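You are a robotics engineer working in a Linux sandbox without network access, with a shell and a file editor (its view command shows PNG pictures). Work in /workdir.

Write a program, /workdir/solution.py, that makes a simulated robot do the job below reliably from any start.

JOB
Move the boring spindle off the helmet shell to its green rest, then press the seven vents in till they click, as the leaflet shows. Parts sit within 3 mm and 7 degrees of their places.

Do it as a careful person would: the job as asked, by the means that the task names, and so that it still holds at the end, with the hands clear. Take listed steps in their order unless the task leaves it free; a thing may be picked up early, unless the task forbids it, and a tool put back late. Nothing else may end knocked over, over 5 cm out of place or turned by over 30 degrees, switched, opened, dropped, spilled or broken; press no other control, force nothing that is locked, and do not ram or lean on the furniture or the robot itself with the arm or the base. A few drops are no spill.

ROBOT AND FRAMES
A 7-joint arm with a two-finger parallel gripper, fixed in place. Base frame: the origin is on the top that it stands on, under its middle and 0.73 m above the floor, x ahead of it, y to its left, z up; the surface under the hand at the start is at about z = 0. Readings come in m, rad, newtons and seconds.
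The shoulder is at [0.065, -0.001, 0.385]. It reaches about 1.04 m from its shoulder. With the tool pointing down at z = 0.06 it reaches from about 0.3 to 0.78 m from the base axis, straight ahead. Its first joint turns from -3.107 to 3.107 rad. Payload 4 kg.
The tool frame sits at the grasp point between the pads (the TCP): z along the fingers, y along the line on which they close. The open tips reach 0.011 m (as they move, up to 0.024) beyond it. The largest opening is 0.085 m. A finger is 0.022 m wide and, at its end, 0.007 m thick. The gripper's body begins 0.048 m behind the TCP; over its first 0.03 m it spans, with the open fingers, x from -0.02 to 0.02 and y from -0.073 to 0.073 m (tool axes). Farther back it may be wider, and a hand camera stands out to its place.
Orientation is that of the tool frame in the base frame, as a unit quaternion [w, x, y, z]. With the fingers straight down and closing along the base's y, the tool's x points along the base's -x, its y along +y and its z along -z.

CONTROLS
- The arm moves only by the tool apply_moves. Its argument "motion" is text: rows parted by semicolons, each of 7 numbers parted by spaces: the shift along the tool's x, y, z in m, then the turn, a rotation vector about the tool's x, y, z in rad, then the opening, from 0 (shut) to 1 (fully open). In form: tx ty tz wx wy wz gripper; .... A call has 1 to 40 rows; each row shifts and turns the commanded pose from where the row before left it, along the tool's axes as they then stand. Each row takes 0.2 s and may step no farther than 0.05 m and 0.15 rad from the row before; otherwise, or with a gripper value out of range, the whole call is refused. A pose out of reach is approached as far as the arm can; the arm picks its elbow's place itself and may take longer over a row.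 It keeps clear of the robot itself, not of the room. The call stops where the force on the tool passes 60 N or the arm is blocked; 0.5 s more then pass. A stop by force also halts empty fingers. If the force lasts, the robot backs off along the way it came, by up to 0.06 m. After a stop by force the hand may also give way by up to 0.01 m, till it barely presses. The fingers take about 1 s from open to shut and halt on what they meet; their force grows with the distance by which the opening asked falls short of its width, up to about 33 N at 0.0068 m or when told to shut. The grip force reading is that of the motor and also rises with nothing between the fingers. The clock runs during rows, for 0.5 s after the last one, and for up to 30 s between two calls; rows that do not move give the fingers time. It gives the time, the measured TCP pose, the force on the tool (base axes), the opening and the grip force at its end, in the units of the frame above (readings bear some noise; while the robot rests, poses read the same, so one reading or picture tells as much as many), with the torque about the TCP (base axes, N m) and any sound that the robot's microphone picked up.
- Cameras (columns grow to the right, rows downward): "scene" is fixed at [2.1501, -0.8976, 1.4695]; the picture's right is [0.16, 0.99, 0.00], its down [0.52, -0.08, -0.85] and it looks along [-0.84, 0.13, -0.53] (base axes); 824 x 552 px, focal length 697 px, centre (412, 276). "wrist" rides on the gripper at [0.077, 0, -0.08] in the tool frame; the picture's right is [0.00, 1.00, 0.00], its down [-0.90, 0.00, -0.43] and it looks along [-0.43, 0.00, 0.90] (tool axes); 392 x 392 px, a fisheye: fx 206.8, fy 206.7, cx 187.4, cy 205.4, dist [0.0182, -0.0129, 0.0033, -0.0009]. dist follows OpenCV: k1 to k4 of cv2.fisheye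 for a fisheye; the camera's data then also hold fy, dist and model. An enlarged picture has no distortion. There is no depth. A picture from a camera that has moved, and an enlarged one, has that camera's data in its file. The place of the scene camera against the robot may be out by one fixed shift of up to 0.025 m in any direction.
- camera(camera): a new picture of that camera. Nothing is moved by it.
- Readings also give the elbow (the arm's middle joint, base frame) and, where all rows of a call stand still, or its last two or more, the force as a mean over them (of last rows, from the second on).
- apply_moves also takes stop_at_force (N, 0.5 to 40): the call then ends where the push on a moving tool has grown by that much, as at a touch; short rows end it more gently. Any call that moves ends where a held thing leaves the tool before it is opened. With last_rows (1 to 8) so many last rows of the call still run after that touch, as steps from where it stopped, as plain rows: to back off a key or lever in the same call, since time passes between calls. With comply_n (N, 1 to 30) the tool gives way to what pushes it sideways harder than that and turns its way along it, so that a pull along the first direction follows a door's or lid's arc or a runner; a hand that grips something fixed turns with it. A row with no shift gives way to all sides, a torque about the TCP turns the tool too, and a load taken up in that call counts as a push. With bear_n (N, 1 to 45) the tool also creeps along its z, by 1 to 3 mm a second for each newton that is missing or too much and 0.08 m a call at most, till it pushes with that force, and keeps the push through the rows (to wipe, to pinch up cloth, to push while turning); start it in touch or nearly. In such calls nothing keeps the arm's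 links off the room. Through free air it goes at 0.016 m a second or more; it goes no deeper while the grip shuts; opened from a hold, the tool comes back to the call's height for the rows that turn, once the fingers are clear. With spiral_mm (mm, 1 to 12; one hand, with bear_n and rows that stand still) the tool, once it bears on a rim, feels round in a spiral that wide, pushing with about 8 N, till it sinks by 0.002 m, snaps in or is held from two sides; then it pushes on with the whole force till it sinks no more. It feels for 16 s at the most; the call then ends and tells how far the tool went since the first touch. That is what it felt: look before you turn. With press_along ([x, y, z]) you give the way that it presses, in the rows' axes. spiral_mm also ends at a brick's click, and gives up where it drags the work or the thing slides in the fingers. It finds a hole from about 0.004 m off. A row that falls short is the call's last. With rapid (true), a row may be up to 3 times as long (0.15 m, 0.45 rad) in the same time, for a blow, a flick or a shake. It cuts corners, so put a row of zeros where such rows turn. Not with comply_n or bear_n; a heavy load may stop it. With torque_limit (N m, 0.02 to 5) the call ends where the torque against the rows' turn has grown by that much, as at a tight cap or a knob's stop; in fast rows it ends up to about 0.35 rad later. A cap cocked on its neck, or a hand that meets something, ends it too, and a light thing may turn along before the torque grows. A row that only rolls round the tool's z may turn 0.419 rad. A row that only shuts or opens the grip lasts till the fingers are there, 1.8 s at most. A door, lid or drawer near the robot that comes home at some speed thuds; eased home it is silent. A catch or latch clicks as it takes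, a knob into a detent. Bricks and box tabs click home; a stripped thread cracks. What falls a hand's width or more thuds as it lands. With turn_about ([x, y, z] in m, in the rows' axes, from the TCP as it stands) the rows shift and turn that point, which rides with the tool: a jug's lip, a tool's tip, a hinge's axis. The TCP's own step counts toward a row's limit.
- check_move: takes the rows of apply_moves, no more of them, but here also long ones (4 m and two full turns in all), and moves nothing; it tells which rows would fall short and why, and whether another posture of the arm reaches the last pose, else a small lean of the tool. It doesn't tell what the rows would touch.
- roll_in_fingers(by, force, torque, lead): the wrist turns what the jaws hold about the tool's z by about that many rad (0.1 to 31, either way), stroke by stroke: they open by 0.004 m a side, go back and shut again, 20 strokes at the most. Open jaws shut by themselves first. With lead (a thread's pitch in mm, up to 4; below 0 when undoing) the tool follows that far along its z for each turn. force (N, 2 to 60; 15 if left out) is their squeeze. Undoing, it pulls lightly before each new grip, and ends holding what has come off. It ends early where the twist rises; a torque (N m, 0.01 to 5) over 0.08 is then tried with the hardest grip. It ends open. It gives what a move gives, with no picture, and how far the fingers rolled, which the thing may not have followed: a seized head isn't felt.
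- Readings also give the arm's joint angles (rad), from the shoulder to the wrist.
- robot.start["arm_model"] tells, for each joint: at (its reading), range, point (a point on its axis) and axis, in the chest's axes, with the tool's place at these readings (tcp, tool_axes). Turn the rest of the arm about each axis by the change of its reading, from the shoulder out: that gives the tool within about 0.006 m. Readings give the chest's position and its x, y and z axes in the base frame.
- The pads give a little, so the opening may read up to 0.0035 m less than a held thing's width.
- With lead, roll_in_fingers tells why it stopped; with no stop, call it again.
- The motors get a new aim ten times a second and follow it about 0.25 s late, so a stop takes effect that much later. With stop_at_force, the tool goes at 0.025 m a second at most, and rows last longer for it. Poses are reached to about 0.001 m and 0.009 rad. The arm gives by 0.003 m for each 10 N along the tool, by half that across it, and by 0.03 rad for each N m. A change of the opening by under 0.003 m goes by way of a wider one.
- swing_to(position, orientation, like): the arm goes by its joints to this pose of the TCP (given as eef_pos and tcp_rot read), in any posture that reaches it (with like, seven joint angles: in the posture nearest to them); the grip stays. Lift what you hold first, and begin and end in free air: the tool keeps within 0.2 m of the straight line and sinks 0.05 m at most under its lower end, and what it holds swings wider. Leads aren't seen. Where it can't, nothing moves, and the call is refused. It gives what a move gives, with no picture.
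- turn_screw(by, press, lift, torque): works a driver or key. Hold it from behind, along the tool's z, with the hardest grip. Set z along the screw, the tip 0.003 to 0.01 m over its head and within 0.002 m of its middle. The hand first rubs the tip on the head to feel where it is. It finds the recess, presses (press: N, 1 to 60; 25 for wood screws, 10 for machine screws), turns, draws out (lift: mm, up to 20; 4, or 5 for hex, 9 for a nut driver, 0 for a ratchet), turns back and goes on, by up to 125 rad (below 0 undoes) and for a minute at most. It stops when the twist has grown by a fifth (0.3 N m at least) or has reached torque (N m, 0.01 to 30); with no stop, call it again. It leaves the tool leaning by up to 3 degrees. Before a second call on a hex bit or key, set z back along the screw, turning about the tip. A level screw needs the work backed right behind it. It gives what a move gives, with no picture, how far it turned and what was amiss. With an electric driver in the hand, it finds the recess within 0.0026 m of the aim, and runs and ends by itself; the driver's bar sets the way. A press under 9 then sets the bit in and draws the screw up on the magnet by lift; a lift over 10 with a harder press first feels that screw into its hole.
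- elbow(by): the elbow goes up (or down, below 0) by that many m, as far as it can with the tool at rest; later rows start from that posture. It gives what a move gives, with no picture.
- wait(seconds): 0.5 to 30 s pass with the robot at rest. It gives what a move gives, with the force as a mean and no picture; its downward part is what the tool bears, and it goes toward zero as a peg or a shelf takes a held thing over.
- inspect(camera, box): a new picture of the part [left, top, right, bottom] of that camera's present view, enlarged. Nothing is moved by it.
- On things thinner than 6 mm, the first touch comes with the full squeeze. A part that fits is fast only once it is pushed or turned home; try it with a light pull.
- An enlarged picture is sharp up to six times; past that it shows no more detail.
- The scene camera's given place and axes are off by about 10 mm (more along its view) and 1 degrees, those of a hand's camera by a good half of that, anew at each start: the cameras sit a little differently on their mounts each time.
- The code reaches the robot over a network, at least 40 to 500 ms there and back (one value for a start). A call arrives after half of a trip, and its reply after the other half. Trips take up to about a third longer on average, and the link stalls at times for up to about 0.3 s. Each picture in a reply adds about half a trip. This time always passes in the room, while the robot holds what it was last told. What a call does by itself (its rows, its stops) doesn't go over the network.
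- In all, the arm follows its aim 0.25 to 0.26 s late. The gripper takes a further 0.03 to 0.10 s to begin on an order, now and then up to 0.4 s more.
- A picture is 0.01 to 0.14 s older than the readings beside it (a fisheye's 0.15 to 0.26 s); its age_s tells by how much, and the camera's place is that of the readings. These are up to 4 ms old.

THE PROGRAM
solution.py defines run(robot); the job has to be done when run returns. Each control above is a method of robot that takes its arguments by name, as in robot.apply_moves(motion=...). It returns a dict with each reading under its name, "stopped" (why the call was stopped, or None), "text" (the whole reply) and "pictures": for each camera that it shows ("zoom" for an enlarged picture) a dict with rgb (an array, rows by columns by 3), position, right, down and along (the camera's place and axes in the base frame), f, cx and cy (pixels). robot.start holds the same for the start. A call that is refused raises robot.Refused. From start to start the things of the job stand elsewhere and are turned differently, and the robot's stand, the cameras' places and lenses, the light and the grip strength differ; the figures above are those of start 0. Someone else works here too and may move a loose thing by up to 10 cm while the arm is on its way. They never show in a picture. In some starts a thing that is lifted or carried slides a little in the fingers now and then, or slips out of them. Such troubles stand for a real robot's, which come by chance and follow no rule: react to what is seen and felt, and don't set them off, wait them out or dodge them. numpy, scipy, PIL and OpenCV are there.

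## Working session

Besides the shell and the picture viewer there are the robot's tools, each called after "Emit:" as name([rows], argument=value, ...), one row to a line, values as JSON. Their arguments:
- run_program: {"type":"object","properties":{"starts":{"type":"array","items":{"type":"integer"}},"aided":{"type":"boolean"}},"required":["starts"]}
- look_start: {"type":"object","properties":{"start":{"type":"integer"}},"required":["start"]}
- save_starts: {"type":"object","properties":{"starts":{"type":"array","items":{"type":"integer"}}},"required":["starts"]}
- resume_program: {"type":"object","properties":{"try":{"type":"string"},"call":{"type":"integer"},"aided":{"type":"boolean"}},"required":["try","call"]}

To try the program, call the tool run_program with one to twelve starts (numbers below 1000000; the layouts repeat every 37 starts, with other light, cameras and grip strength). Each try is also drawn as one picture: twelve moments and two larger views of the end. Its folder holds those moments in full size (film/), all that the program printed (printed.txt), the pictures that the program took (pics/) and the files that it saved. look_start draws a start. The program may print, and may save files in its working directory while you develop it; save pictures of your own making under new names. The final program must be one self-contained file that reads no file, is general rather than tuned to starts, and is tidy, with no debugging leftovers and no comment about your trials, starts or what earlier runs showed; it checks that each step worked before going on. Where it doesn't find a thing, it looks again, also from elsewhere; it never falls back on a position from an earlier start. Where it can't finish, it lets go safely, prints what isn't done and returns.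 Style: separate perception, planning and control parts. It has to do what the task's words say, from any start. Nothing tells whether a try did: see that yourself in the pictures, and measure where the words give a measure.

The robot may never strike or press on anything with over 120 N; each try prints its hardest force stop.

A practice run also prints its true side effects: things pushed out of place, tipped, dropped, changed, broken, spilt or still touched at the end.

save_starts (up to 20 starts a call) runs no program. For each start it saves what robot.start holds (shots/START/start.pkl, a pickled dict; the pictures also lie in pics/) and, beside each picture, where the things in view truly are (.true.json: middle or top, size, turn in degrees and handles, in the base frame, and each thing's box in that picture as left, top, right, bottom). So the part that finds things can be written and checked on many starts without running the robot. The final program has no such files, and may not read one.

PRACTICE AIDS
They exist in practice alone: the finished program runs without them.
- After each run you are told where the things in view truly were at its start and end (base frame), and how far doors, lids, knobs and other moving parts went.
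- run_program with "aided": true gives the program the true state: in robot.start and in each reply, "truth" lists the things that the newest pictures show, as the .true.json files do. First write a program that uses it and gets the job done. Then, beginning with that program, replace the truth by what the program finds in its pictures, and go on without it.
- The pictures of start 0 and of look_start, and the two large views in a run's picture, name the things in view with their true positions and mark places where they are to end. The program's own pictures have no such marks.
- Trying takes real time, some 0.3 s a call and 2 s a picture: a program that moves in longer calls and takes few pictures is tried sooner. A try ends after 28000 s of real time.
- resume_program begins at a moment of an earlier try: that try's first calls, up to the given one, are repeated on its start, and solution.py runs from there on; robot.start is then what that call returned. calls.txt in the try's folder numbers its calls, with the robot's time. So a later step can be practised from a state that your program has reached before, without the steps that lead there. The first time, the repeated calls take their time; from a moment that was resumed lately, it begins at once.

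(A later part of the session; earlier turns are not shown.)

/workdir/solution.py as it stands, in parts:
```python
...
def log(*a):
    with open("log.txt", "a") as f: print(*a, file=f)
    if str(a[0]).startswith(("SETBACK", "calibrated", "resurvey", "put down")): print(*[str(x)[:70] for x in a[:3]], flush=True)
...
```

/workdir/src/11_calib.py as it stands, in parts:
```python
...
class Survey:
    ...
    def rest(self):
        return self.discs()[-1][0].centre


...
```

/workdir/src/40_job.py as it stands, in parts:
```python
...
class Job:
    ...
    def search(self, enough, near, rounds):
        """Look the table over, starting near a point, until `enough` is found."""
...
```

View /workdir/runs/018_start27/film.png

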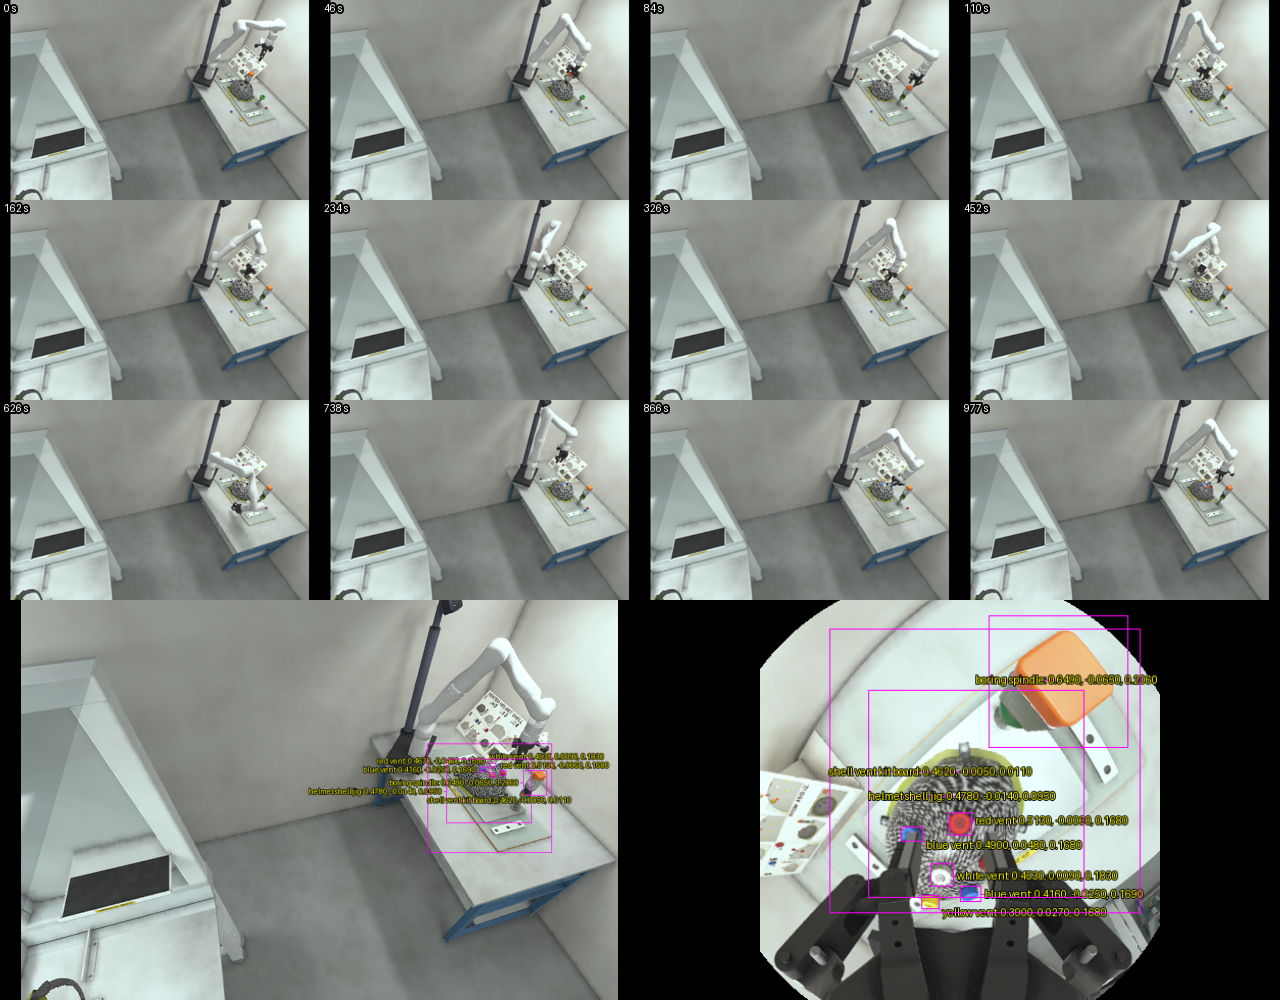

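```bash
cd /workdir && grep -v "saw\|tile\|like" runs/018_start2/log.txt | awk '/^mouth \[0.2006/{f=1} f' | cut -c1-260 | head -42; grep -v "saw\|tile\|like" runs/018_start2/log.txt | grep -B14 "^mouth \[0.2006" | cut -c1-260
```

```text
mouth [0.2006 0.5978 9.1953] [0.0, -1.0, 5.9]
   move [0.4232 0.2865 0.1857] miss [ 2.3378 -1.4963  6.0297] F [0.4, -4.6, 11.8] w 0.0238 q [0.401, 0.771, 0.005, 1.567, -0.452, 1.103, 1.887] t 523.1 
   move [0.4327 0.2781 0.2072] miss [ 0.347  -0.6009 -0.2212] F [-0.5, -0.4, 0.4] w 0.0238 q [0.386, 0.754, 0.009, 1.539, -0.436, 1.15, 1.876] t 524.2 
SETBACK the vent did not enter its hole
  route 1 [[0.06, -0.04, 0.19], [0.18, -0.13, 0.36]]
   move [0.5472 0.1934 0.38  ] miss [ 0.223  -0.8473 -0.5   ] F [-0.2, 0.3, -0.8] w 0.0238 q [0.396, 0.538, 0.04, 1.216, -0.021, 1.391, 1.997] t 526.8 
  route 2 [[0.18, -0.13, 0.36], [0.2, -0.03, 0.26], [0.05, -0.02, 0.38]]
   move [0.5609 0.2969 0.2812] miss [ 0.3094  0.0965 -0.063 ] F [0.1, 0.4, 0.3] w 0.0238 q [0.548, 0.742, 0.028, 1.166, -0.019, 1.23, 1.635] t 531.0 
   move [0.4082 0.3034 0.4   ] miss [ 0.1272 -0.1173 -0.3   ] F [0.4, 0.2, 0.3] w 0.0238 q [0.728, 0.375, 0.021, 1.41, -0.009, 1.356, 0.079] t 536.5 
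resurvey [0.1525 0.0296 1.038 ] [0.0946 0.0871 0.0255]
  route 1 [[0.05, -0.02, 0.38], [-0.01, 0.04, 0.23]]
   move [0.3654 0.3576 0.2512] miss [ 0.1085 -0.3087 -0.2447] F [-0.3, 0.3, 0.6] w 0.0238 q [0.522, 0.7, -0.03, 1.538, -0.517, 1.216, 0.398] t 542.1 
in hand 0.8 [0.0052 0.     0.0238] [-0.061  -0.0047 -0.9981] expected [ 0.0072 -0.0002  0.0179] [-0.0797 -0.0097 -0.9968] | true red err [-0.7  0.2 -0.6] tilt 31 (mine 31) yaw 97.0
   move [0.3686 0.3578 0.2564] miss [-0.0779  0.2376 -0.1276] F [-0.5, -0.1, 0.4] w 0.0238 q [0.543, 0.682, 0.012, 1.548, -0.548, 1.216, 0.234] t 545.8 
in hand 0.83 [0.0051 0.     0.0241] [-0.0607 -0.0026 -0.9982] expected [0.0052 0.     0.0238] [-0.061  -0.0047 -0.9981] | true red err [-0.6 -0.  -0.7] tilt 30 (mine 30) yaw 86.0
   move [0.4229 0.285  0.2003] miss [ 0.5521 -0.3288  0.847 ] F [-0.1, -2.8, 2.4] w 0.0238 q [0.379, 0.799, 0.026, 1.52, -0.506, 1.208, 0.41] t 550.8 
mouth [ 0.1189 -0.1151  8.0502] [-0.1, -2.8, 2.4]
   move [0.4203 0.2874 0.1942] miss [ 2.1119 -2.0768  3.8812] F [-0.4, -0.5, -0.2] w 0.0238 q [0.379, 0.803, 0.024, 1.527, -0.508, 1.197, 0.414] t 552.9 stopped in row 5: the force on the tool changed by as much a
   move [0.4175 0.2896 0.187 ] miss [ 4.1808 -2.6084  7.7727] F [2.7, -8.4, 13.8] w 0.0238 q [0.38, 0.803, 0.021, 1.538, -0.513, 1.178, 0.415] t 556.4 
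pushed 0.0011639242646302812 
   move [0.4217 0.287  0.1948] miss [-0.1  0.   0. ] F [3.7, -7.6, 14.2] w 0.0238 q [0.38, 0.803, 0.021, 1.538, -0.513, 1.178, 0.417] t 557.4 
   move [0.4217 0.287  0.1948] miss [-0.1  0.   0.1] F [-0.3, -0.6, -0.2] w 0.0354 q [0.379, 0.801, 0.019, 1.539, -0.513, 1.175, 0.417] t 559.1 
   move [0.4393 0.2706 0.2373] miss [-2.687   1.8943 -6.3206] F [-0.7, 0.3, 0.0] w 0.0354 q [0.347, 0.771, 0.03, 1.463, -0.485, 1.302, 0.387] t 560.4 
   move [0.4366 0.2725 0.231 ] miss [ 0.2  0.1 -0.4] F [0.1, -0.5, 0.1] w 0.0419 q [0.347, 0.775, 0.03, 1.461, -0.485, 1.304, 0.387] t 561.6 
SEAT 0.41 red [ 1.9629 -0.8485  1.3872] proud 0.0022255436936709783 tilt 7.483582666019964 [ 0.0532 -0.0314  0.1739] [ 0.488  -0.2717  0.8295]  | true red err [-1.6  0.9 -0.4] tilt 34 (mine 30) yaw 88.0
   move [0.4366 0.2725 0.231 ] miss [ 0.2  0.1 -0.4] F [-0.6, -0.5, 0.4] w 0.0 q [0.347, 0.775, 0.03, 1.461, -0.485, 1.304, 0.387] t 565.3 
   move [0.439  0.2754 0.229 ] miss [-0.1948  1.1967 -0.0855] F [0.1, 0.5, 0.2] w 0.0 q [0.36, 0.74, 0.045, 1.522, -0.518, 1.222, 0.332] t 566.7 
   move [0.4223 0.2902 0.1911] miss [ 2.0244 -3.4618  7.5441] F [0.6, -12.9, 19.1] w 0.0 q [0.379, 0.771, 0.026, 1.581, -0.536, 1.129, 0.349] t 573.9   snap
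   move [0.4447 0.2704 0.2419] miss [-2.1945  1.5281 -2.8161] F [-0.4, -0.1, 0.9] w 0.0 q [0.344, 0.728, 0.038, 1.504, -0.504, 1.248, 0.321] t 575.4 
   move [0.4447 0.2704 0.2419] miss [-2.1945  1.5281 -3.1161] F [0.5, 0.2, 0.7] w 0.0426 q [0.344, 0.73, 0.038, 1.503, -0.504, 1.25, 0.321] t 577.0 
SEAT 0.42 red [ 0.0286 -1.3629 -0.1901] proud 0.0003052047079274893 tilt 3.3576778992914136 [ 0.0513 -0.0319  0.1723] [ 0.407  -0.3779  0.8316]  snap | true red err [0.4 0.9 0.6] tilt 34 (mine 30) yaw 84.0
  route 2 None
   move [0.405  0.1201 0.1619] miss [-0.6054 -0.2691  0.3424] F [-0.1, 0.0, 0.1] w 0.0426 q [0.098, 0.67, 0.096, 1.944, -0.552, 0.871, 0.096] t 581.7 
   move [0.2182 0.1346 0.0833] miss [-0.4545 -0.1468  0.159 ] F [0.7, 0.7, 0.4] w 0.0426 q [0.232, 0.885, 0.01, 2.229, -0.55, 0.639, -0.047] t 583.5 
pick red [0.1838 0.146  0.0159] [-0.0611  0.0434  0.9972] cost 2.355121238853172 held [ 0.009 -0.     0.021] [-0.6314  0.     -0.7755] 0.042 J [-0.1791 -0.1815  0.0159]
   move [0.2172 0.1338 0.0834] miss [ 0.147   0.0842 -0.0922] F [0.2, 0.1, -0.1] w 0.0426 q [0.222, 0.887, 0.0, 2.231, -0.541, 0.634, -0.019] t 587.8 
pick red [0.1827 0.146  0.0156] [ 0.0085 -0.0058  0.9999] cost 1.8468929489216626 held [0.009  0.     0.0215] [-0.5654 -0.     -0.8248] 0.042 J [-0.1801 -0.1816  0.0156]
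   move [0.1874 0.1443 0.0383] miss [ 0.3911 -0.4275 -0.139 ] F [-0.9, 0.0, 0.4] w 0.0426 q [0.195, 1.038, -0.103, 2.276, -0.635, 0.422, 0.051] t 591.2 
   move [0.1874 0.1443 0.0383] miss [ 0.1911 -0.4275 -0.239 ] F [-0.6, -0.4, -0.7] w 0.0241 q [0.194, 1.038, -0.105, 2.278, -0.637, 0.421, 0.052] t 592.7 
   move [0.1971 0.1409 0.0641] miss [ 0.3567 -0.4873  0.4163] F [0.3, -0.1, 0.2] w 0.0241 q [0.213, 0.949, -0.058, 2.274, -0.595, 0.52, 0.012] t 594.3 
in hand 0.8 [ 0.0075 -0.0003  0.0223] [-0.5739  0.0021 -0.8189] expected [0.009  0.     0.0215] [-0.5654 -0.     -0.8248] | true red err [-1.2 -0.4  0.5] tilt 0 (mine 0) yaw -15.0
  route 5 [[-0.18, -0.18, 0.04], [-0.18, -0.18, 0.09], [-0.28, -0.12, 0.17], [-0.27, 0.04, 0.07], [-0.09, 0.04, 0.24], [0.01, 0.04, 0.24]]
   move [0.6166 0.2803 0.3477] miss [ 0.2583 -0.0466  0.1182] F [-0.8, 0.6, 0.7] w 0.0417 q [0.353, 0.855, -0.045, 0.749, -0.162, 1.571, 2.349] t 494.9 
   move [0.7213 0.2918 0.0999] miss [-0.264   0.105   0.0896] F [0.5, -0.5, 0.2] w 0.0417 q [0.421, 1.265, -0.026, 0.642, 0.063, 1.155, 2.672] t 497.2 
pick red [0.7217 0.2923 0.0257] [-0.0268 -0.0066  0.9996] cost 0.9387201734428035 held [0.006 0.    0.019] [-0.0605 -0.     -0.9982] 0.042 J [ 0.3591 -0.0358  0.0257]
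   move [0.7222 0.292  0.0999] miss [ 0.5673 -0.25   -0.3364] F [-0.5, 0.3, -0.4] w 0.0417 q [0.429, 1.272, -0.005, 0.623, 0.051, 1.169, 2.569] t 501.8 
pick red [0.7218 0.2923 0.0256] [-0.0172 -0.0024  0.9998] cost 0.742568202617985 held [ 0.007 -0.     0.019] [-0.0705 -0.     -0.9975] 0.042 J [ 0.3591 -0.0358  0.0256]
   move [0.727  0.2916 0.0451] miss [-0.0193 -1.194  -0.2462] F [-0.3, -0.1, -0.6] w 0.0417 q [0.422, 1.365, -0.01, 0.588, 0.056, 1.11, 2.571] t 505.4 
   move [0.727  0.2916 0.0451] miss [-0.3193 -1.394  -0.7462] F [0.2, 1.2, 0.0] w 0.024 q [0.422, 1.365, -0.01, 0.592, 0.056, 1.107, 2.569] t 506.8 
   move [0.7255 0.2917 0.0741] miss [-1.4528  0.2895  0.6225] F [0.6, 0.9, 0.8] w 0.024 q [0.438, 1.309, 0.031, 0.62, 0.01, 1.134, 2.583] t 508.5 
in hand 0.77 [ 0.0071 -0.0001  0.0177] [-0.0738 -0.0056 -0.9973] expected [ 0.007 -0.     0.019] [-0.0705 -0.     -0.9975] | true red err [-1.  -0.  -1.2] tilt 1 (mine 1) yaw -127.0
  route 2 [[0.36, -0.04, 0.05], [0.12, -0.05, 0.2], [0.0, 0.04, 0.23]]
   move [0.4961 0.2756 0.2236] miss [ 0.186  -0.1415  0.5829] F [-0.5, -0.1, -0.7] w 0.024 q [0.332, 0.836, -0.007, 1.292, -0.391, 1.304, 1.85] t 514.4 
   move [0.3716 0.357  0.248 ] miss [-0.4765 -0.1072 -0.1565] F [1.0, 0.3, 0.0] w 0.024 q [0.562, 0.654, -0.016, 1.585, -0.478, 1.121, 1.691] t 516.3 
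in hand 0.58 [ 0.0072 -0.0002  0.0179] [-0.0797 -0.0097 -0.9968] expected [ 0.0071 -0.0001  0.0177] [-0.0738 -0.0056 -0.9973] | true red err [-0.6 -0.1 -1.1] tilt 31 (mine 31) yaw 179.0
   move [0.4258 0.2841 0.1917] miss [ 0.5804 -0.2456  2.1955] F [0.0, -1.0, 5.9] w 0.0238 q [0.4, 0.77, 0.007, 1.562, -0.45, 1.112, 1.887] t 521.3 
mouth [0.2006 0.5978 9.1953] [0.0, -1.0, 5.9]
```

```bash
cd /workdir && cat > tools/story.py <<'EOF'
import sys,re,glob
r=sys.argv[1].split(':'); run=glob.glob(f'runs/{int(r[0]):03d}_start{r[1] if len(r)>1 else "*"}')[0]
lo=float(sys.argv[2]) if len(sys.argv)>2 else 0; hi=float(sys.argv[3]) if len(sys.argv)>3 else 1e9
t=0; L=open(run+'/log.txt').read().splitlines()
def short(l): return re.sub(r'\s+',' ',re.sub(r'(\.\d{3})\d+',r'\1',l)).replace('[ ','[')
for k,l in enumerate(L):
    m=re.search(r' t ([\d.]+)',l) if l.startswith('   move') else None
    if m:
        t=float(m[1]); rest=l[m.end():].strip()
        if lo<=t<=hi and ('thud' in rest or ('stopped' in rest and 'changed by' not in rest)): print(f'{t:5.0f}   ',rest[:90])
        continue
    if not lo<=t<=hi: continue
    if l.startswith('pick') and any(x.startswith('pick') for x in L[k+1:k+9]) and not any(x.startswith('SETBACK') for x in L[k+1:k+9]): continue
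    if l.startswith(('pick','SETBACK','put down','in hand','spindle','confirm','resurvey','   spiral','   heard','   refused')) or (l.startswith('  route') and '[[' in l): print(f'{t:5.0f}',short(l)[:200])
    if l.startswith('SEAT'): print(f'{t:5.0f}',short(l)[:50],'snap' in l)
EOF
python tools/story.py 18:27
```

```text
   41 pick spindle 0.350 [0. 0. 0.112] [0. 0. -1.] 0.085
   41 confirm spindle 0.664 [0.002 0.001 -0.003] 1.304
   51 spindle in hand 0.63 [0.867 -0.101 112.544] [-1.005 -0.009] centre [0.453 0.01 0.289] 1.156 [([0.452, 0.009, 0.29], -45.0, 0)] [0.04, 0.01, 0.01]
   51  route 1 [[0.0, -0.0, 0.32], [0.19, 0.08, 0.28]]
   56 spindle in hand 0.77 [0.738 -0.029 112.296] [-0.708 0.125] centre [0.647 -0.064 0.252] 0.204 [([0.647, -0.065, 0.254], -45.0, 1)] [0.0, -0.03, 0.04]
   59 spindle in hand 0.76 [0.665 -0.211 112.329] [-0.620 0.091] centre [0.648 -0.064 0.233] 0.292 [([0.648, -0.065, 0.234], -45.0, 1)] [0.0, -0.01, -0.03]
   64 spindle in hand 0.76 [1.183 -0.251 112.321] [-0.853 0.038] centre [0.648 -0.065 0.205] 0.224 [([0.648, -0.066, 0.206], -45.0, 1)] [-0.05, 0.03, 0.02]
   69 confirm spindle 0.826 [0.000 0.000 -0.000] 0.307
  147 pick white [0.266 0.263 0.025] [-0.000 0.008 1. ] cost 0.770 held [0. -0. 0.019] [0.008 -0. -1. ] 0.042 J [-0.310 0.047 0.025]
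  153 in hand 0.75 [-0.001 0. 0.019] [0.013 -0.001 -0.999] expected [0. -0. 0.019] [0.008 -0. -1. ] | true whi err [-0.7 0. 0.3] tilt 0 (mine 1) yaw 142.0
  153  route 5 [[-0.31, 0.05, 0.05], [-0.27, 0.04, 0.07], [-0.21, 0.1, 0.07], [-0.11, 0.08, 0.15], [-0.07, 0.02, 0.23], [0.0, 0.04, 0.23]]
  162 SETBACK what was held slipped out of the fingers
  177 pick white [0.348 0.160 0.022 ] [0.790 -0.612 -0.009 ] cost 23.149 held [-0.006 0.000 0.023 ] [0.921 0.353 0.159] 0.031 J [-0.180 0.033 0.022 ]
  191 pick white [0.348 0.161 0.022 ] [0.786 -0.617 0.004] cost 22.089 held [0. -0.000 0.023 ] [-0.919 -0.393 -0.004] 0.042 J [-0.180 0.033 0.022 ]
  198 in hand 0.63 [-0.000 -0.000 0.021] [-0.922 -0.385 0.005] expected [0. -0.000 0.023 ] [-0.919 -0.393 -0.004] | true whi err [-0.6 0.7 0.1] tilt 90 (mine 90) yaw -126.0
  198  route 5 [[-0.18, 0.03, 0.05], [-0.18, 0.03, 0.07], [-0.33, 0.01, 0.06], [-0.36, 0.01, 0.06], [-0.33, 0.07, 0.06], [-0.3, 0.12, 0.05]]
  214 put down [0.321 0.303 0.023 ] [-1. -0.001 0. ]
  214 in hand 0.76 [-0.000 -0.000 0.022] [-0.922 -0.385 0.009] expected [-0.000 -0.000 0.021] [-0.922 -0.385 0.005] | true whi err [-0.5 -0.4 -0.3] tilt 89 (mine 90) yaw 94.0
  231 pick white [0.321 0.301 0.022 ] [-1. 0.006 -0.005] cost 4.246 held [0.002 0. 0.019] [0.769 0. -0.638] 0.042 J [-0.298 0.114 0.022 ]
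  237 in hand 0.76 [0.002 0.000 0.018] [0.763 -0.006 -0.646] expected [0.002 0. 0.019] [0.769 0. -0.638] | true whi err [0.4 -0. -0.5] tilt 90 (mine 90) yaw 89.0
  237  route 6 [[-0.3, 0.11, 0.04], [-0.3, 0.1, 0.06], [-0.27, 0.04, 0.07], [-0.24, -0.02, 0.07], [-0.27, 0.01, 0.07], [-0.3, 0.04, 0.06], [-0.33, 0.11, 0.05]]
  251 put down [0.303 0.321 0.026] [0. 0. 1.]
  251 in hand 0.84 [0.002 -0.000 0.018] [0.764 -0.000 -0.644] expected [0.002 0.000 0.018] [0.763 -0.006 -0.646] | true whi err [-0.2 0.2 -0.3] tilt 1 (mine 0) yaw 108.0
  271 pick white [0.304 0.321 0.025] [-0.007 -0.000 1. ] cost 0.664 held [0. 0. 0.019] [0.007 -0. -1. ] 0.042 J [-0.324 0.115 0.025]
  277 in hand 0.77 [-0.000 -0. 0.019] [0.014 0.011 -0.999] expected [0. 0. 0.019] [0.007 -0. -1. ] | true whi err [-1.1 -0.1 0.3] tilt 1 (mine 1) yaw 108.0
  277  route 2 [[-0.32, 0.12, 0.05], [-0.05, 0.15, 0.15], [0.0, 0.04, 0.23]]
  281 SETBACK what was held slipped out of the fingers
  306 pick white [0.429 0.239 0.025] [-0.001 -0.009 1. ] cost 0.768 held [-0. -0. 0.019] [0.007 0. -1. ] 0.042 J [-0.178 0.146 0.025]
  312 in hand 0.85 [0.000 -0.000 0.019] [0.002 -0.000 -1. ] expected [-0. -0. 0.019] [0.007 0. -1. ] | true whi err [-0.9 -0. 0.1] tilt 0 (mine 1) yaw 47.0
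  312  route 4 [[-0.18, 0.15, 0.05], [-0.18, 0.15, 0.07], [-0.18, 0.13, 0.07], [-0.11, 0.1, 0.17], [0.0, 0.04, 0.23]]
  321 in hand 0.62 [0.000 0.000 0.019] [0.007 0.004 -1. ] expected [0.000 -0.000 0.019] [0.002 -0.000 -1. ] | true whi err [-0.7 0. -0.3] tilt 0 (mine 0) yaw -27.0
  333 SEAT 0.6 white [0.208 -0.280 0.498] proud 0.000 ti True
  345 pick yellow [0.152 0.170 0.025] [0.005 -0.028 0.999] cost 2.217 held [-0.008 -0. 0.02 ] [0.512 -0. -0.858] 0.042 J [-0.326 -0.098 0.025]
  351 in hand 0.9 [-0.008 -0.000 0.02 ] [0.505 0.021 -0.862] expected [-0.008 -0. 0.02 ] [0.512 -0. -0.858] | true yel err [-0.4 0.1 -0.4] tilt 0 (mine 0) yaw 43.0
  351  route 1 [[-0.33, -0.1, 0.05], [-0.09, 0.03, 0.23]]
  355 in hand 0.87 [-0.008 -0. 0.020] [0.499 0.026 -0.866] expected [-0.008 -0.000 0.02 ] [0.505 0.021 -0.862] | true yel err [-0.2 0. -0.9] tilt 28 (mine 28) yaw 12.0
  368 SEAT 0.64 yellow [-0.456 -0.560 0.599] proud 0.000 True
  380 pick yellow [0.527 -0.353 0.012 ] [-0.956 -0.293 0.007] cost 4.116 held [-0.003 0. 0.019] [-0.637 0. -0.770] 0.042 J [0.309 -0.204 0.012 ]
  386 in hand 0.77 [-0.004 -0.000 0.021] [-0.639 0.007 -0.768] expected [-0.003 0. 0.019] [-0.637 0. -0.770] | true yel err [-1.2 -0.1 1.2] tilt 90 (mine 90) yaw 106.0
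  386  route 3 [[0.3, -0.21, 0.03], [0.21, -0.14, 0.07], [0.21, -0.17, 0.06], [0.27, -0.21, 0.04]]
  400 put down [0.499 -0.332 0.016] [0. 0. 1.]
  400 in hand 0.82 [-0.003 0.000 0.023] [-0.639 0.002 -0.768] expected [-0.004 -0.000 0.021] [-0.639 0.007 -0.768] | true yel err [-1.4 0.5 1.8] tilt 0 (mine 0) yaw 173.0
  413 pick yellow [0.497 -0.332 0.015] [-0.012 0.000 0.999] cost 1.059 held [0.008 -0. 0.02 ] [-0.563 -0. -0.826 ] 0.042 J [0.273 -0.211 0.015]
  419 in hand 0.82 [0.008 0. 0.022] [-0.576 0.001 -0.816] expected [0.008 -0. 0.02 ] [-0.563 -0. -0.826 ] | true yel err [-1.5 -0. 1.2] tilt 0 (mine 0) yaw 173.0
  419  route 3 [[0.27, -0.21, 0.04], [0.24, -0.11, 0.07], [0.13, 0.01, 0.31], [-0.08, 0.05, 0.21]]
  431 in hand 0.8 [0.007 -0.000 0.022] [-0.574 0.001 -0.818] expected [0.008 0. 0.022] [-0.576 0.001 -0.816] | true yel err [-1.1 0.1 1.3] tilt 29 (mine 29) yaw -79.0
  444 SEAT 0.7 yellow [0.019 0.368 0.122] proud 0.000 ti True
  450 pick blue [0.331 0.164 0.026] [0.089 -0.146 0.985] cost 2.757 held [-0.009 -0. 0.023] [0.602 0. -0.798] 0.042 J [-0.195 0.023 0.026]
  473 pick blue [0.316 0.144 0.022 ] [-0.407 -0.913 0.005] cost 18.715 held [0. -0.003 0.016 ] [-0.357 -0.933 -0.005] 0.042 J [-0.191 -0.001 0.022 ]
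  479 in hand 0.68 [-0.001 -0.003 0.018 ] [-0.351 -0.935 -0.038] expected [0. -0.003 0.016 ] [-0.357 -0.933 -0.005] | true blu err [-0.5 -0.2 1. ] tilt 88 (mine 88) yaw -21.0
  479  route 2 [[-0.19, 0.0, 0.04], [-0.24, 0.01, 0.07], [-0.3, 0.12, 0.04]]
  485 SETBACK what was held slipped out of the fingers
  503 pick blue [0.425 -0.294 0.006] [0.002 0.003 -1. ] cost 10.413 held [-0.006 0. 0.024] [-0.816 -0. 0.576] 0.042 J [0.195 -0.235 0.006]
  509 in hand 0.84 [-0.006 0.000 0.024] [-0.817 0.002 0.576] expected [-0.006 0. 0.024] [-0.816 -0. 0.576] | true blu err [-0.9 0. -0.1] tilt 180 (mine 180) yaw 58.0
  509  route 3 [[0.2, -0.25, 0.03], [0.18, -0.11, 0.07], [0.18, -0.14, 0.07], [0.18, -0.22, 0.03]]
  522 SETBACK what was held slipped out of the fingers
  523    stopped in row 1: the held thing left the tool; the commande
  548 pick blue [0.399 -0.322 0.006] [0.003 0.002 -1. ] cost 10.384 held [-0.006 0. 0.024] [-0.816 0. 0.577] 0.042 J [0.197 -0.272 0.006]
  554 in hand 0.83 [-0.006 -0. 0.025 ] [-0.818 -0.003 0.574] expected [-0.006 0. 0.024] [-0.816 0. 0.577] | true blu err [0.2 0.1 -0.7] tilt 180 (mine 180) yaw -122.0
  554  route 2 [[0.2, -0.29, 0.03], [0.15, -0.14, 0.07], [0.18, -0.22, 0.04]]
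  564 SETBACK what was held slipped out of the fingers
  578 pick blue [0.479 -0.230 0.023] [-0.027 0.882 0.470] cost 9.562 held [0.009 0. 0.023] [-0.950 -0. -0.309] 0.042 J [0.188 -0.151 0.023]
  584 in hand 0.8 [0.008 -0.000 0.023] [-0.941 0.013 -0.337] expected [0.009 0. 0.023] [-0.950 -0. -0.309] | true blu err [-1.1 -0.2 1.2] tilt 60 (mine 60) yaw -41.0
  584  route 3 [[0.18, -0.15, 0.05], [0.18, -0.2, 0.05], [0.15, -0.2, 0.05], [0.17, -0.2, 0.03]]
  592 put down [0.428 -0.262 0.013 ] [0.705 0.708 0. ]
  592 in hand 0.8 [0.008 -0.000 0.023] [-0.943 0.009 -0.330] expected [0.008 -0.000 0.023] [-0.941 0.013 -0.337] | true blu err [-1.5 -0.5 1.7] tilt 90 (mine 91) yaw -45.0
  612 pick blue [0.428 -0.262 0.012] [0.701 0.712 0.014] cost 5.306 held [0.001 -0. 0.019] [0.810 -0. -0.585] 0.042 J [0.175 -0.210 0.012]
  618 in hand 0.9 [0.000 -0.000 0.018] [0.814 -0.003 -0.580] expected [0.001 -0. 0.019] [0.810 -0. -0.585] | true blu err [-0.5 -0.5 -0.7] tilt 90 (mine 90) yaw -45.0
  618  route 5 [[0.18, -0.2, 0.03], [0.21, -0.2, 0.05], [0.21, -0.23, 0.05], [0.18, -0.23, 0.05], [0.18, -0.17, 0.06], [0.17, -0.21, 0.04]]
  630 put down [0.428 -0.262 0.016] [0. 0. 1.]
  630 in hand 0.9 [0.000 -0.000 0.019] [0.811 0.000 -0.583] expected [0.000 -0.000 0.018] [0.814 -0.003 -0.580] | true blu err [-0.2 0.2 -0.4] tilt 1 (mine 0) yaw -79.0
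  647 pick blue [0.428 -0.262 0.015] [0.001 0.007 1. ] cost 0.858 held [-0.008 0. 0.019] [0.348 0. -0.937] 0.042 J [0.175 -0.21 0.015]
  653 in hand 0.89 [-0.007 0.000 0.019] [0.348 -0.003 -0.937] expected [-0.008 0. 0.019] [0.348 0. -0.937] | true blu err [0. -0.2 0.2] tilt 0 (mine 0) yaw -79.0
  653  route 3 [[0.17, -0.21, 0.04], [0.21, -0.17, 0.06], [-0.05, 0.04, 0.29], [-0.05, 0.04, 0.24]]
  659 SETBACK what was held slipped out of the fingers
  678 pick blue [0.313 0.276 0.025] [-0.007 -0.008 0.999] cost 0.857 held [-0.008 0. 0.019] [0.344 0. -0.938] 0.042 J [-0.286 0.09 0.025]
  683 in hand 0.88 [-0.008 0.000 0.019] [0.343 -0. -0.939] expected [-0.008 0. 0.019] [0.344 0. -0.938] | true blu err [-0.4 -0.1 -0.3] tilt 0 (mine 1) yaw 169.0
  683  route 2 [[-0.29, 0.09, 0.05], [-0.05, 0.04, 0.25], [-0.05, 0.04, 0.23]]
  691 in hand 0.87 [-0.008 -0.000 0.019] [0.344 0.004 -0.938] expected [-0.008 0.000 0.019] [0.343 -0. -0.939] | true blu err [-0.7 0.4 0.1] tilt 34 (mine 34) yaw -174.0
  704 SEAT 0.55 blue [0.175 -1.019 0.128] proud 0.000 ti True
  773 pick blue [0.735 -0.120 0.022] [0.850 0.525 -0.024] cost 9.596 held [-0. -0.004 0.015] [-0. -1. 0.] 0.042 J [0.292 0.106 0.022]
  779 in hand 0.84 [-0.001 -0.005 0.017] [0.000 -0.999 -0.020] expected [-0. -0.004 0.015] [-0. -1. 0.] | true blu err [-1.2 -0.4 1.7] tilt 90 (mine 90) yaw -59.0
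  779  route 6 [[0.29, 0.1, 0.04], [0.3, -0.05, 0.07], [0.29, -0.12, 0.07], [0.24, -0.11, 0.07], [0.21, -0.11, 0.07], [0.18, -0.05, 0.07], [0.2, -0.05, 0.05]]
  794 put down [0.552 -0.173 0.033 ] [-0.705 -0.708 0. ]
  794 in hand 0.8 [-0.000 -0.004 0.016] [0.003 -0.999 -0.022] expected [-0.001 -0.005 0.017] [0.000 -0.999 -0.020] | true blu err [-0.9 0.4 0.7] tilt 90 (mine 90) yaw 135.0
  815 pick blue [0.552 -0.171 0.032] [-0.701 -0.712 0.014] cost 4.022 held [0.001 -0. 0.019] [0.810 -0. -0.585] 0.042 J [0.198 -0.058 0.032]
  820 in hand 0.84 [0.002 0.000 0.016] [0.813 -0.004 -0.582] expected [0.001 -0. 0.019] [0.810 -0. -0.585] | true blu err [-0. 0.1 -0.1] tilt 90 (mine 89) yaw 135.0
  820  route 3 [[0.2, -0.06, 0.05], [0.21, -0.08, 0.07], [0.21, -0.14, 0.07], [0.2, -0.08, 0.06]]
  836 put down [0.534 -0.191 0.036] [0. 0. 1.]
  836 in hand 0.91 [0.002 -0.000 0.016] [0.811 -0.004 -0.584] expected [0.002 0.000 0.016] [0.813 -0.004 -0.582] | true blu err [-0.1 -0.7 -0.1] tilt 0 (mine 0) yaw -123.0
  855 pick blue [0.535 -0.191 0.035] [-0.009 -0.007 0.999] cost 0.850 held [0.008 0. 0.019] [-0.330 -0. -0.943] 0.042 J [0.200 -0.084 0.035]
  860 in hand 0.81 [0.008 -0.000 0.018] [-0.331 -0.004 -0.943] expected [0.008 0. 0.019] [-0.330 -0. -0.943] | true blu err [-1.1 -0.2 -0. ] tilt 0 (mine 1) yaw -123.0
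  860  route 3 [[0.2, -0.08, 0.06], [0.11, -0.05, 0.27], [0.06, 0.02, 0.29], [-0.01, 0.08, 0.2]]
  869 in hand 0.67 [0.008 -0.000 0.018] [-0.330 -0.006 -0.943] expected [0.008 -0.000 0.018] [-0.331 -0.004 -0.943] | true blu err [-0.7 -0.9 -0.1] tilt 33 (mine 33) yaw -87.0
  882 SEAT 0.45 blue [0.000 1.202 -0.478] proud 0.000 ti True
  899 pick red [0.752 -0.077 0.025] [0.001 -0.012 0.999] cost 1.133 held [0.008 -0. 0.02 ] [-0.489 -0. -0.871] 0.042 J [0.273 0.149 0.025]
  905 in hand 0.82 [0.008 -0.000 0.021] [-0.493 -0.003 -0.869] expected [0.008 -0. 0.02 ] [-0.489 -0. -0.871] | true red err [-1.1 0. 1. ] tilt 0 (mine 1) yaw 16.0
  905  route 4 [[0.27, 0.15, 0.05], [0.29, 0.13, 0.1], [0.18, -0.06, 0.25], [0.03, 0.02, 0.27], [-0.01, 0.04, 0.24]]
  914 in hand 0.82 [0.007 -0.000 0.021] [-0.491 -0.005 -0.870] expected [0.008 -0.000 0.021] [-0.493 -0.003 -0.869] | true red err [-1.1 -0.6 0.9] tilt 30 (mine 30) yaw 42.0
  927 SEAT 0.45 red [0.482 -0.078 -0.506 ] proud -0.000  True
  944 pick red [0.195 0.132 0.025] [-0.000 0.008 1. ] cost 1.744 held [-0.008 0. 0.02 ] [0.577 0. -0.816] 0.042 J [-0.268 -0.094 0.025]
  950 in hand 0.9 [-0.008 0.000 0.018] [0.580 -0.007 -0.814] expected [-0.008 0. 0.02 ] [0.577 0. -0.816] | true red err [-0.4 0.7 -0.5] tilt 0 (mine 0) yaw 84.0
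  950  route 3 [[-0.27, -0.09, 0.05], [-0.3, -0.02, 0.06], [-0.15, 0.15, 0.2], [0.01, 0.05, 0.23]]
  959 in hand 0.64 [-0.008 -0.000 0.018] [0.578 -0.007 -0.815] expected [-0.008 0.000 0.018] [0.580 -0.007 -0.814] | true red err [0.3 -0.9 -0.8] tilt 29 (mine 29) yaw -65.0
  973 SEAT 0.56 red [0.647 0.730 0.119] proud 0.000 tilt True
```

```bash
cd /workdir && python tools/story.py 18:10 100 620 | cut -c1-190; echo; python tools/story.py 18:5 150 420 | cut -c1-190
```

```text
  142 pick white [0.326 -0.093 0.025] [0.001 -0.006 1. ] cost 1.396 held [0.008 0. 0.019] [-0.336 0. -0.941] 0.042 J [-0.066 -0.162 0.025]
  147 in hand 0.73 [0.008 0.000 0.019] [-0.332 0.004 -0.943] expected [0.008 0. 0.019] [-0.336 0. -0.941] | true whi err [-1.6 0.5 -0.1] tilt 0 (mine 1) yaw 92.0
  147  route 4 [[-0.07, -0.16, 0.05], [0.0, -0.17, 0.06], [0.06, -0.2, 0.05], [0.1, -0.01, 0.22], [-0.01, 0.05, 0.23]]
  158 in hand 0.65 [0.008 -0.000 0.019] [-0.332 0.005 -0.943] expected [0.008 0.000 0.019] [-0.332 0.004 -0.943] | true whi err [-1.8 -0.2 -0.3] tilt 1 (mine 0) yaw 126.0
  171 SEAT 0.6 white [0.348 -0.081 0.831] proud 0.000 ti True
  181 pick yellow [0.266 0.180 0.025] [0.007 -0.001 1. ] cost 0.989 held [0.008 0. 0.02 ] [-0.493 0. -0.869] 0.042 J [-0.301 -0.011 0.025]
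  187 in hand 0.82 [0.006 -0.000 0.020] [-0.493 -0.008 -0.869] expected [0.008 0. 0.02 ] [-0.493 0. -0.869] | true yel err [-2. -0. 1.] tilt 1 (mine 1) yaw 94.0
  187  route 2 [[-0.3, -0.01, 0.05], [-0.27, 0.04, 0.07], [-0.04, 0.04, 0.23]]
  192 in hand 0.66 [0.006 -0.000 0.020] [-0.498 -0.010 -0.866] expected [0.006 -0.000 0.020] [-0.493 -0.008 -0.869] | true yel err [-1.9 -0.7 0.5] tilt 29 (mine 29) yaw 99.0
  205 SEAT 0.62 yellow [-0.901 -0.451 0.303] proud 0.000 True
  218 pick yellow [0.737 -0.290 0.025] [0.001 0.002 1. ] cost 0.798 held [-0.009 -0. 0.019] [0.172 -0. -0.984] 0.042 J [0.364 -0.011 0.025]
  224 in hand 0.84 [-0.010 -0.000 0.018] [0.189 -0.009 -0.981] expected [-0.009 -0. 0.019] [0.172 -0. -0.984] | true yel err [-1. -0.2 -0.7] tilt 1 (mine 1) yaw -93.0
  224  route 4 [[0.37, -0.01, 0.05], [0.33, -0.11, 0.07], [0.17, -0.06, 0.15], [0.11, 0.01, 0.25], [-0.07, 0.05, 0.2]]
  235 in hand 0.76 [-0.008 -0.000 0.021] [0.181 -0.000 -0.983] expected [-0.010 -0.000 0.018] [0.189 -0.009 -0.981] | true yel err [-0.5 -0.3 -1.1] tilt 27 (mine 28) yaw 25.0
  237 in hand 0.78 [-0.009 -0.000 0.021] [0.179 -0.002 -0.983] expected [-0.008 -0.000 0.021] [0.181 -0.000 -0.983] | true yel err [-1.1 -0.7 -0.9] tilt 28 (mine 29) yaw 27.0
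  250 SEAT 0.63 yellow [-0.335 -0.153 0.775] proud 0.000 True
  259 pick blue [0.663 -0.218 0.026] [-0.119 0.122 0.985] cost 2.034 held [0.004 -0. 0.022] [-0.256 0. -0.966] 0.042 J [0.260 -0.012 0.026]
  264 pick blue [0.663 -0.216 0.026] [-0.130 0.136 0.982] cost 1.557 held [0.009 0. 0.022] [-0.273 0. -0.961] 0.042 J [0.259 -0.011 0.026]
  271 SETBACK the grip on the vent failed
  276 pick blue [0.663 -0.216 0.026] [-0.130 0.136 0.982] cost 1.800 held [-0. -0. 0.022] [-0.163 -0. -0.986] 0.042 J [0.259 -0.011 0.026]
  276 SETBACK the vent has been moved
  294 pick blue [0.634 0.149 0.006] [-0.005 -0.003 -1. ] cost 12.607 held [0. 0. 0.020] [-0.005 -0. 1. ] 0.042 J [-0.019 0.227 0.006]
  300 in hand 0.76 [0.000 -0.000 0.019] [-0.006 0.005 1. ] expected [0. 0. 0.020] [-0.005 -0. 1. ] | true blu err [-1.7 -0.6 -0. ] tilt 180 (mine 180) yaw -37.0
  300  route 1 [[-0.02, 0.23, 0.03], [0.1, 0.19, 0.03]]
  305 put down [0.692 0.038 0.007] [-0. -0. -1.]
  305 in hand 0.77 [0.000 -0.000 0.019] [-0.007 0.006 1. ] expected [0.000 -0.000 0.019] [-0.006 0.005 1. ] | true blu err [-1.1 -0.9 0.2] tilt 180 (mine 180) yaw -40.0
  330 pick blue [0.693 0.038 0.006] [-0.003 -0.005 -1. ] cost 12.445 held [0. 0. 0.020] [-0.005 -0. 1. ] 0.042 J [0.100 0.190 0.006]
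  336 in hand 0.74 [-0.001 -0.000 0.021] [-0.004 0.006 1. ] expected [0. 0. 0.020] [-0.005 -0. 1. ] | true blu err [-1.2 -0.9 0.3] tilt 180 (mine 179) yaw -40.0
  336  route 2 [[0.1, 0.19, 0.03], [0.12, 0.19, 0.05], [0.13, 0.24, 0.03]]
  343 put down [0.745 0.056 0.007] [-0. -0. -1.]
  343 in hand 0.77 [-0.001 -0.000 0.020] [-0.003 0.007 1. ] expected [-0.001 -0.000 0.021] [-0.004 0.006 1. ] | true blu err [-1. -0.4 -0.4] tilt 180 (mine 180) yaw -55.0
  366 pick blue [0.748 0.055 0.006] [0.007 -0.008 -0.999] cost 11.458 held [-0.006 0. 0.024] [-0.813 -0. 0.581] 0.042 J [0.127 0.241 0.006]
  372 in hand 0.8 [-0.008 -0.000 0.022] [-0.820 0.001 0.572] expected [-0.006 0. 0.024] [-0.813 -0. 0.581] | true blu err [-1.3 -0.1 -0.5] tilt 180 (mine 180) yaw -55.0
  372  route 7 [[0.12, 0.24, 0.03], [0.18, 0.3, 0.1], [0.12, 0.27, 0.06], [0.04, 0.18, 0.26], [-0.01, 0.04, 0.29], [0.03, 0.04, 0.35], [0.15, -0.08, 0.16], [0.15, -0.08, 0.06]]
  379  refused [0.216 1.045 -0.016 1.567 1.822 0.272 2.558 ]
  384    stopped in row 2: the held thing left the tool; the commande
  384 SETBACK what was held slipped out of the fingers
  415 pick blue [0.765 0.117 0.013] [-0.363 -0.789 0.494 ] cost 2.005 held [0.007 -0. 0.020] [-0.648 0. -0.761] 0.042 J [0.095 0.297 0.013]
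  420 in hand 0.76 [0.005 -0.000 0.020] [-0.655 0.029 -0.754] expected [0.007 -0. 0.020] [-0.648 0. -0.761] | true blu err [-1.5 -1.2 1.2] tilt 61 (mine 61) yaw 125.0
  420  route 1 [[0.1, 0.29, 0.04], [-0.04, 0.03, 0.23]]
  426 in hand 0.34 [0.007 -0.002 0.016] [-0.701 -0.098 -0.705] expected [0.005 -0.000 0.020] [-0.655 0.029 -0.754] | true blu err [0.5 -1.6 -3.5] tilt 34 (mine 36) yaw 65.0
  426  route 4 [[-0.04, 0.03, 0.23], [0.11, -0.03, 0.27], [0.09, -0.06, 0.21], [0.15, -0.08, 0.07], [0.14, -0.08, 0.06]]
  437 put down [0.533 -0.191 0.036] [0. 0. 1.]
  437 in hand 0.34 [0.008 -0.000 0.015] [-0.723 -0.073 -0.686] expected [0.007 -0.002 0.016] [-0.701 -0.098 -0.705] | true blu err [1.3 -0.2 -5.2] tilt 8 (mine 2) yaw -53.0
  453 pick blue [0.534 -0.183 0.035] [0.003 -0.008 1. ] cost 0.821 held [0.009 -0. 0.019] [-0.164 0. -0.986] 0.042 J [0.144 -0.079 0.035]
  459 in hand 0.83 [0.009 -0. 0.017] [-0.159 -0.001 -0.987] expected [0.009 -0. 0.019] [-0.164 0. -0.986] | true blu err [-1.2 -0.2 -0.5] tilt 0 (mine 1) yaw -55.0
  459  route 3 [[0.14, -0.08, 0.06], [0.14, -0.08, 0.16], [0.05, 0.05, 0.25], [-0.05, 0.04, 0.23]]
  467 in hand 0.8 [0.008 -0.000 0.017] [-0.158 -0.002 -0.987] expected [0.009 -0. 0.017] [-0.159 -0.001 -0.987] | true blu err [-1.2 0.3 -0.4] tilt 34 (mine 34) yaw -38.0
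  480 SEAT 0.46 blue [-0.084 -0.858 0.537] proud 0.000 t True
  527 pick blue [0.711 -0.154 0.022] [-0.975 -0.217 0.021] cost 21.691 held [-0.006 0.004 0.023] [0.197 0.975 -0.094] 0.042 J [0.249 0.066 0.022]
  533 in hand 0.58 [-0.009 0.003 0.022] [-0.046 0.998 0.042] expected [-0.006 0.004 0.023] [0.197 0.975 -0.094] | true blu err [-0.5 -1.3 -1. ] tilt 88 (mine 91) yaw -108.0
  533  route 2 [[0.26, 0.06, 0.05], [0.24, -0.05, 0.07], [0.21, -0.06, 0.05]]
  539 put down [0.586 -0.208 0.033 ] [-0.706 -0.707 0. ]
  539 in hand 0.81 [-0.010 0.004 0.024] [0.025 0.998 -0.049] expected [-0.009 0.003 0.022] [-0.046 0.998 0.042] | true blu err [-2.3 -0.7 1.2] tilt 87 (mine 87) yaw -76.0
  555 pick blue [0.592 -0.209 0.032] [-0.709 -0.705 0.013] cost 4.032 held [0.001 -0. 0.019] [0.811 -0. -0.584] 0.042 J [0.204 -0.056 0.032]
  561 in hand 0.64 [0.003 0. 0.016] [0.720 0.006 -0.693 ] expected [0.001 -0. 0.019] [0.811 -0. -0.584] | true blu err [0.6 -0.6 0.7] tilt 90 (mine 81) yaw 135.0
  561  route 2 [[0.2, -0.06, 0.05], [0.27, -0.04, 0.12], [0.2, -0.08, 0.05]]
  573 put down [0.569 -0.226 0.036] [0. 0. 1.]
  573 in hand 0.91 [0.002 -0.000 0.015] [0.816 -0.002 -0.577] expected [0.003 0. 0.016] [0.720 0.006 -0.693 ] | true blu err [-0.6 -0.8 -1. ] tilt 9 (mine 9) yaw -1.0
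  573  route 2 [[0.2, -0.08, 0.05], [0.18, -0.11, 0.07], [0.18, -0.08, 0.05]]
  579 put down [0.551 -0.208 0.036] [0. 0. 1.]
  579 in hand 0.91 [0.002 -0.000 0.015] [0.814 -0.003 -0.579] expected [0.002 -0.000 0.015] [0.816 -0.002 -0.577] | true blu err [-1.1 -0.4 -1.4] tilt 0 (mine 0) yaw 13.0
  600 pick blue [0.553 -0.207 0.035] [-0.004 -0.007 1. ] cost 0.789 held [0. -0. 0.019] [0.008 -0. -1. ] 0.042 J [0.175 -0.082 0.035]
  606 in hand 0.85 [0.000 0.000 0.017] [0.006 0.004 -1. ] expected [0. -0. 0.019] [0.008 -0. -1. ] | true blu err [-1.1 0.4 -0.6] tilt 0 (mine 0) yaw 14.0
  606  route 3 [[0.18, -0.08, 0.06], [0.15, -0.08, 0.27], [-0.0, 0.08, 0.3], [-0.0, 0.08, 0.2]]
  615 in hand 0.62 [-0.000 -0.000 0.017] [0.008 0.002 -1. ] expected [0.000 0.000 0.017] [0.006 0.004 -1. ] | true blu err [-1.2 -0.6 -1. ] tilt 32 (mine 33) yaw 122.0

  153 in hand 0.67 [0.007 -0.000 0.020] [-0.597 -0.029 -0.801] expected [0.007 -0.000 0.020] [-0.596 -0.029 -0.802] | true whi err [-0.6 -0.3 -0.1] tilt 0 (mine 0) yaw -165.0
  167 SEAT 0.64 white [0.746 0.083 0.935] proud 0.000 ti True
  183 pick yellow [0.622 -0.292 0.025] [-0.003 0.007 1. ] cost 1.061 held [0.008 0. 0.02 ] [-0.566 0. -0.824 ] 0.042 J [0.334 -0.095 0.025]
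  190 in hand 0.83 [0.006 0.000 0.021] [-0.566 0.010 -0.823] expected [0.008 0. 0.02 ] [-0.566 0. -0.824 ] | true yel err [-0.9 0.3 0.4] tilt 1 (mine 1) yaw -74.0
  190  route 7 [[0.33, -0.1, 0.05], [0.39, -0.11, 0.06], [0.42, -0.08, 0.06], [0.42, 0.01, 0.06], [0.33, 0.16, 0.06], [0.27, 0.19, 0.05], [0.21, 0.19, 0.05], [-0.04, 0.03, 0.23]]
  209 in hand 0.29 [0.003 -0.000 0.023] [-0.858 0.009 -0.513 ] expected [0.006 0.000 0.021] [-0.566 0.010 -0.823] | true yel err [-3. 0.2 1.5] tilt 29 (mine 51) yaw -163.0
  224 SEAT 0.66 yellow [-0.803 -0.373 0.557] proud 0.000 True
  236 pick yellow [0.585 0.162 0.012] [0.606 0.794 0.010] cost 7.929 held [0. -0. 0.015] [0.999 0. -0.010] 0.042 J [-0.013 0.200 0.012]
  242 in hand 0.85 [-0.000 0.000 0.015] [0.999 -0.003 -0.016] expected [0. -0. 0.015] [0.999 0. -0.010] | true yel err [-0.7 0.3 -0.1] tilt 90 (mine 89) yaw 143.0
  242  route 3 [[-0.01, 0.2, 0.03], [-0.0, 0.22, 0.05], [0.03, 0.19, 0.05], [0.0, 0.19, 0.03]]
  253 put down [0.587 0.145 0.013 ] [0.707 -0.706 0. ]
  253 in hand 0.86 [-0.001 -0.000 0.015 ] [0.999 -0.005 -0.014] expected [-0.000 0.000 0.015] [0.999 -0.003 -0.016] | true yel err [-1.2 -0.9 0.1] tilt 91 (mine 90) yaw 45.0
  271 pick yellow [0.586 0.145 0.012] [0.706 -0.706 0.022] cost 5.835 held [0.001 0. 0.019] [0.806 0. -0.591] 0.042 J [-0.000 0.189 0.012]
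  277 in hand 0.88 [0.001 -0.000 0.017] [0.817 0.000 -0.575] expected [0.001 0. 0.019] [0.806 0. -0.591] | true yel err [-0.8 -0.7 -0.8] tilt 90 (mine 90) yaw 45.0
  277  route 3 [[0.01, 0.19, 0.03], [-0.01, 0.16, 0.15], [0.07, 0.19, 0.17], [0.13, 0.24, 0.04]]
  288 put down [0.711 0.092 0.016] [0. 0. 1.]
  288 in hand 0.92 [0.001 -0.000 0.020] [0.811 -0.002 -0.584] expected [0.001 -0.000 0.017] [0.817 0.000 -0.575] | true yel err [-1.2 -0.2 -0.7] tilt 0 (mine 1) yaw 33.0
  292 put down [0.728 0.074 0.016] [0. 0. 1.]
  292 in hand 0.93 [0.001 -0.000 0.020] [0.811 -0.000 -0.584] expected [0.001 -0.000 0.020] [0.811 -0.002 -0.584] | true yel err [-0.4 0.1 -0.6] tilt 0 (mine 0) yaw 33.0
  316 pick yellow [0.729 0.075 0.015] [0.001 -0.005 1. ] cost 0.926 held [0. -0. 0.019] [0.005 0. -1. ] 0.042 J [0.150 0.241 0.015]
  324 SETBACK the grip on the vent failed
  327 pick yellow [0.729 0.075 0.015] [0.001 -0.005 1. ] cost 0.800 held [-0. 0. 0.019] [0.004 -0. -1. ] 0.042 J [0.150 0.241 0.015]
  327 SETBACK the vent has been moved
```

```bash
cd /workdir && head -3 runs/018_start10/calls.txt | cut -c1-200; grep -n "inspect" runs/018_start10/calls.txt | awk '{print}' | grep -E " (42[0-9]|43[0-9])\.[0-9]" | cut -c1-150; grep "inspect" runs/018_start5/calls.txt | grep -E " (209|21[0-2])\.[0-9]" | cut -c1-150; cat runs/018_start10/pics/$(ls runs/018_start10/pics | grep json | tail -1)
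```

```text
1 4.0 s swing_to
2 5.2 s wait
3 5.3 s camera
264:264 421.6 s inspect
268:268 426.9 s inspect
275:275 438.1 s inspect
115 211.3 s inspect
{"position": [0.5775, 0.0637, 0.2601], "right": [0.8641, 0.1657, -0.4753], "down": [0.4791, -0.5598, 0.676], "along": [-0.154, -0.8118, -0.5631], "f": 886.9, "cx": 176.7, "cy": 305.2, "age_s": 0.156}
```

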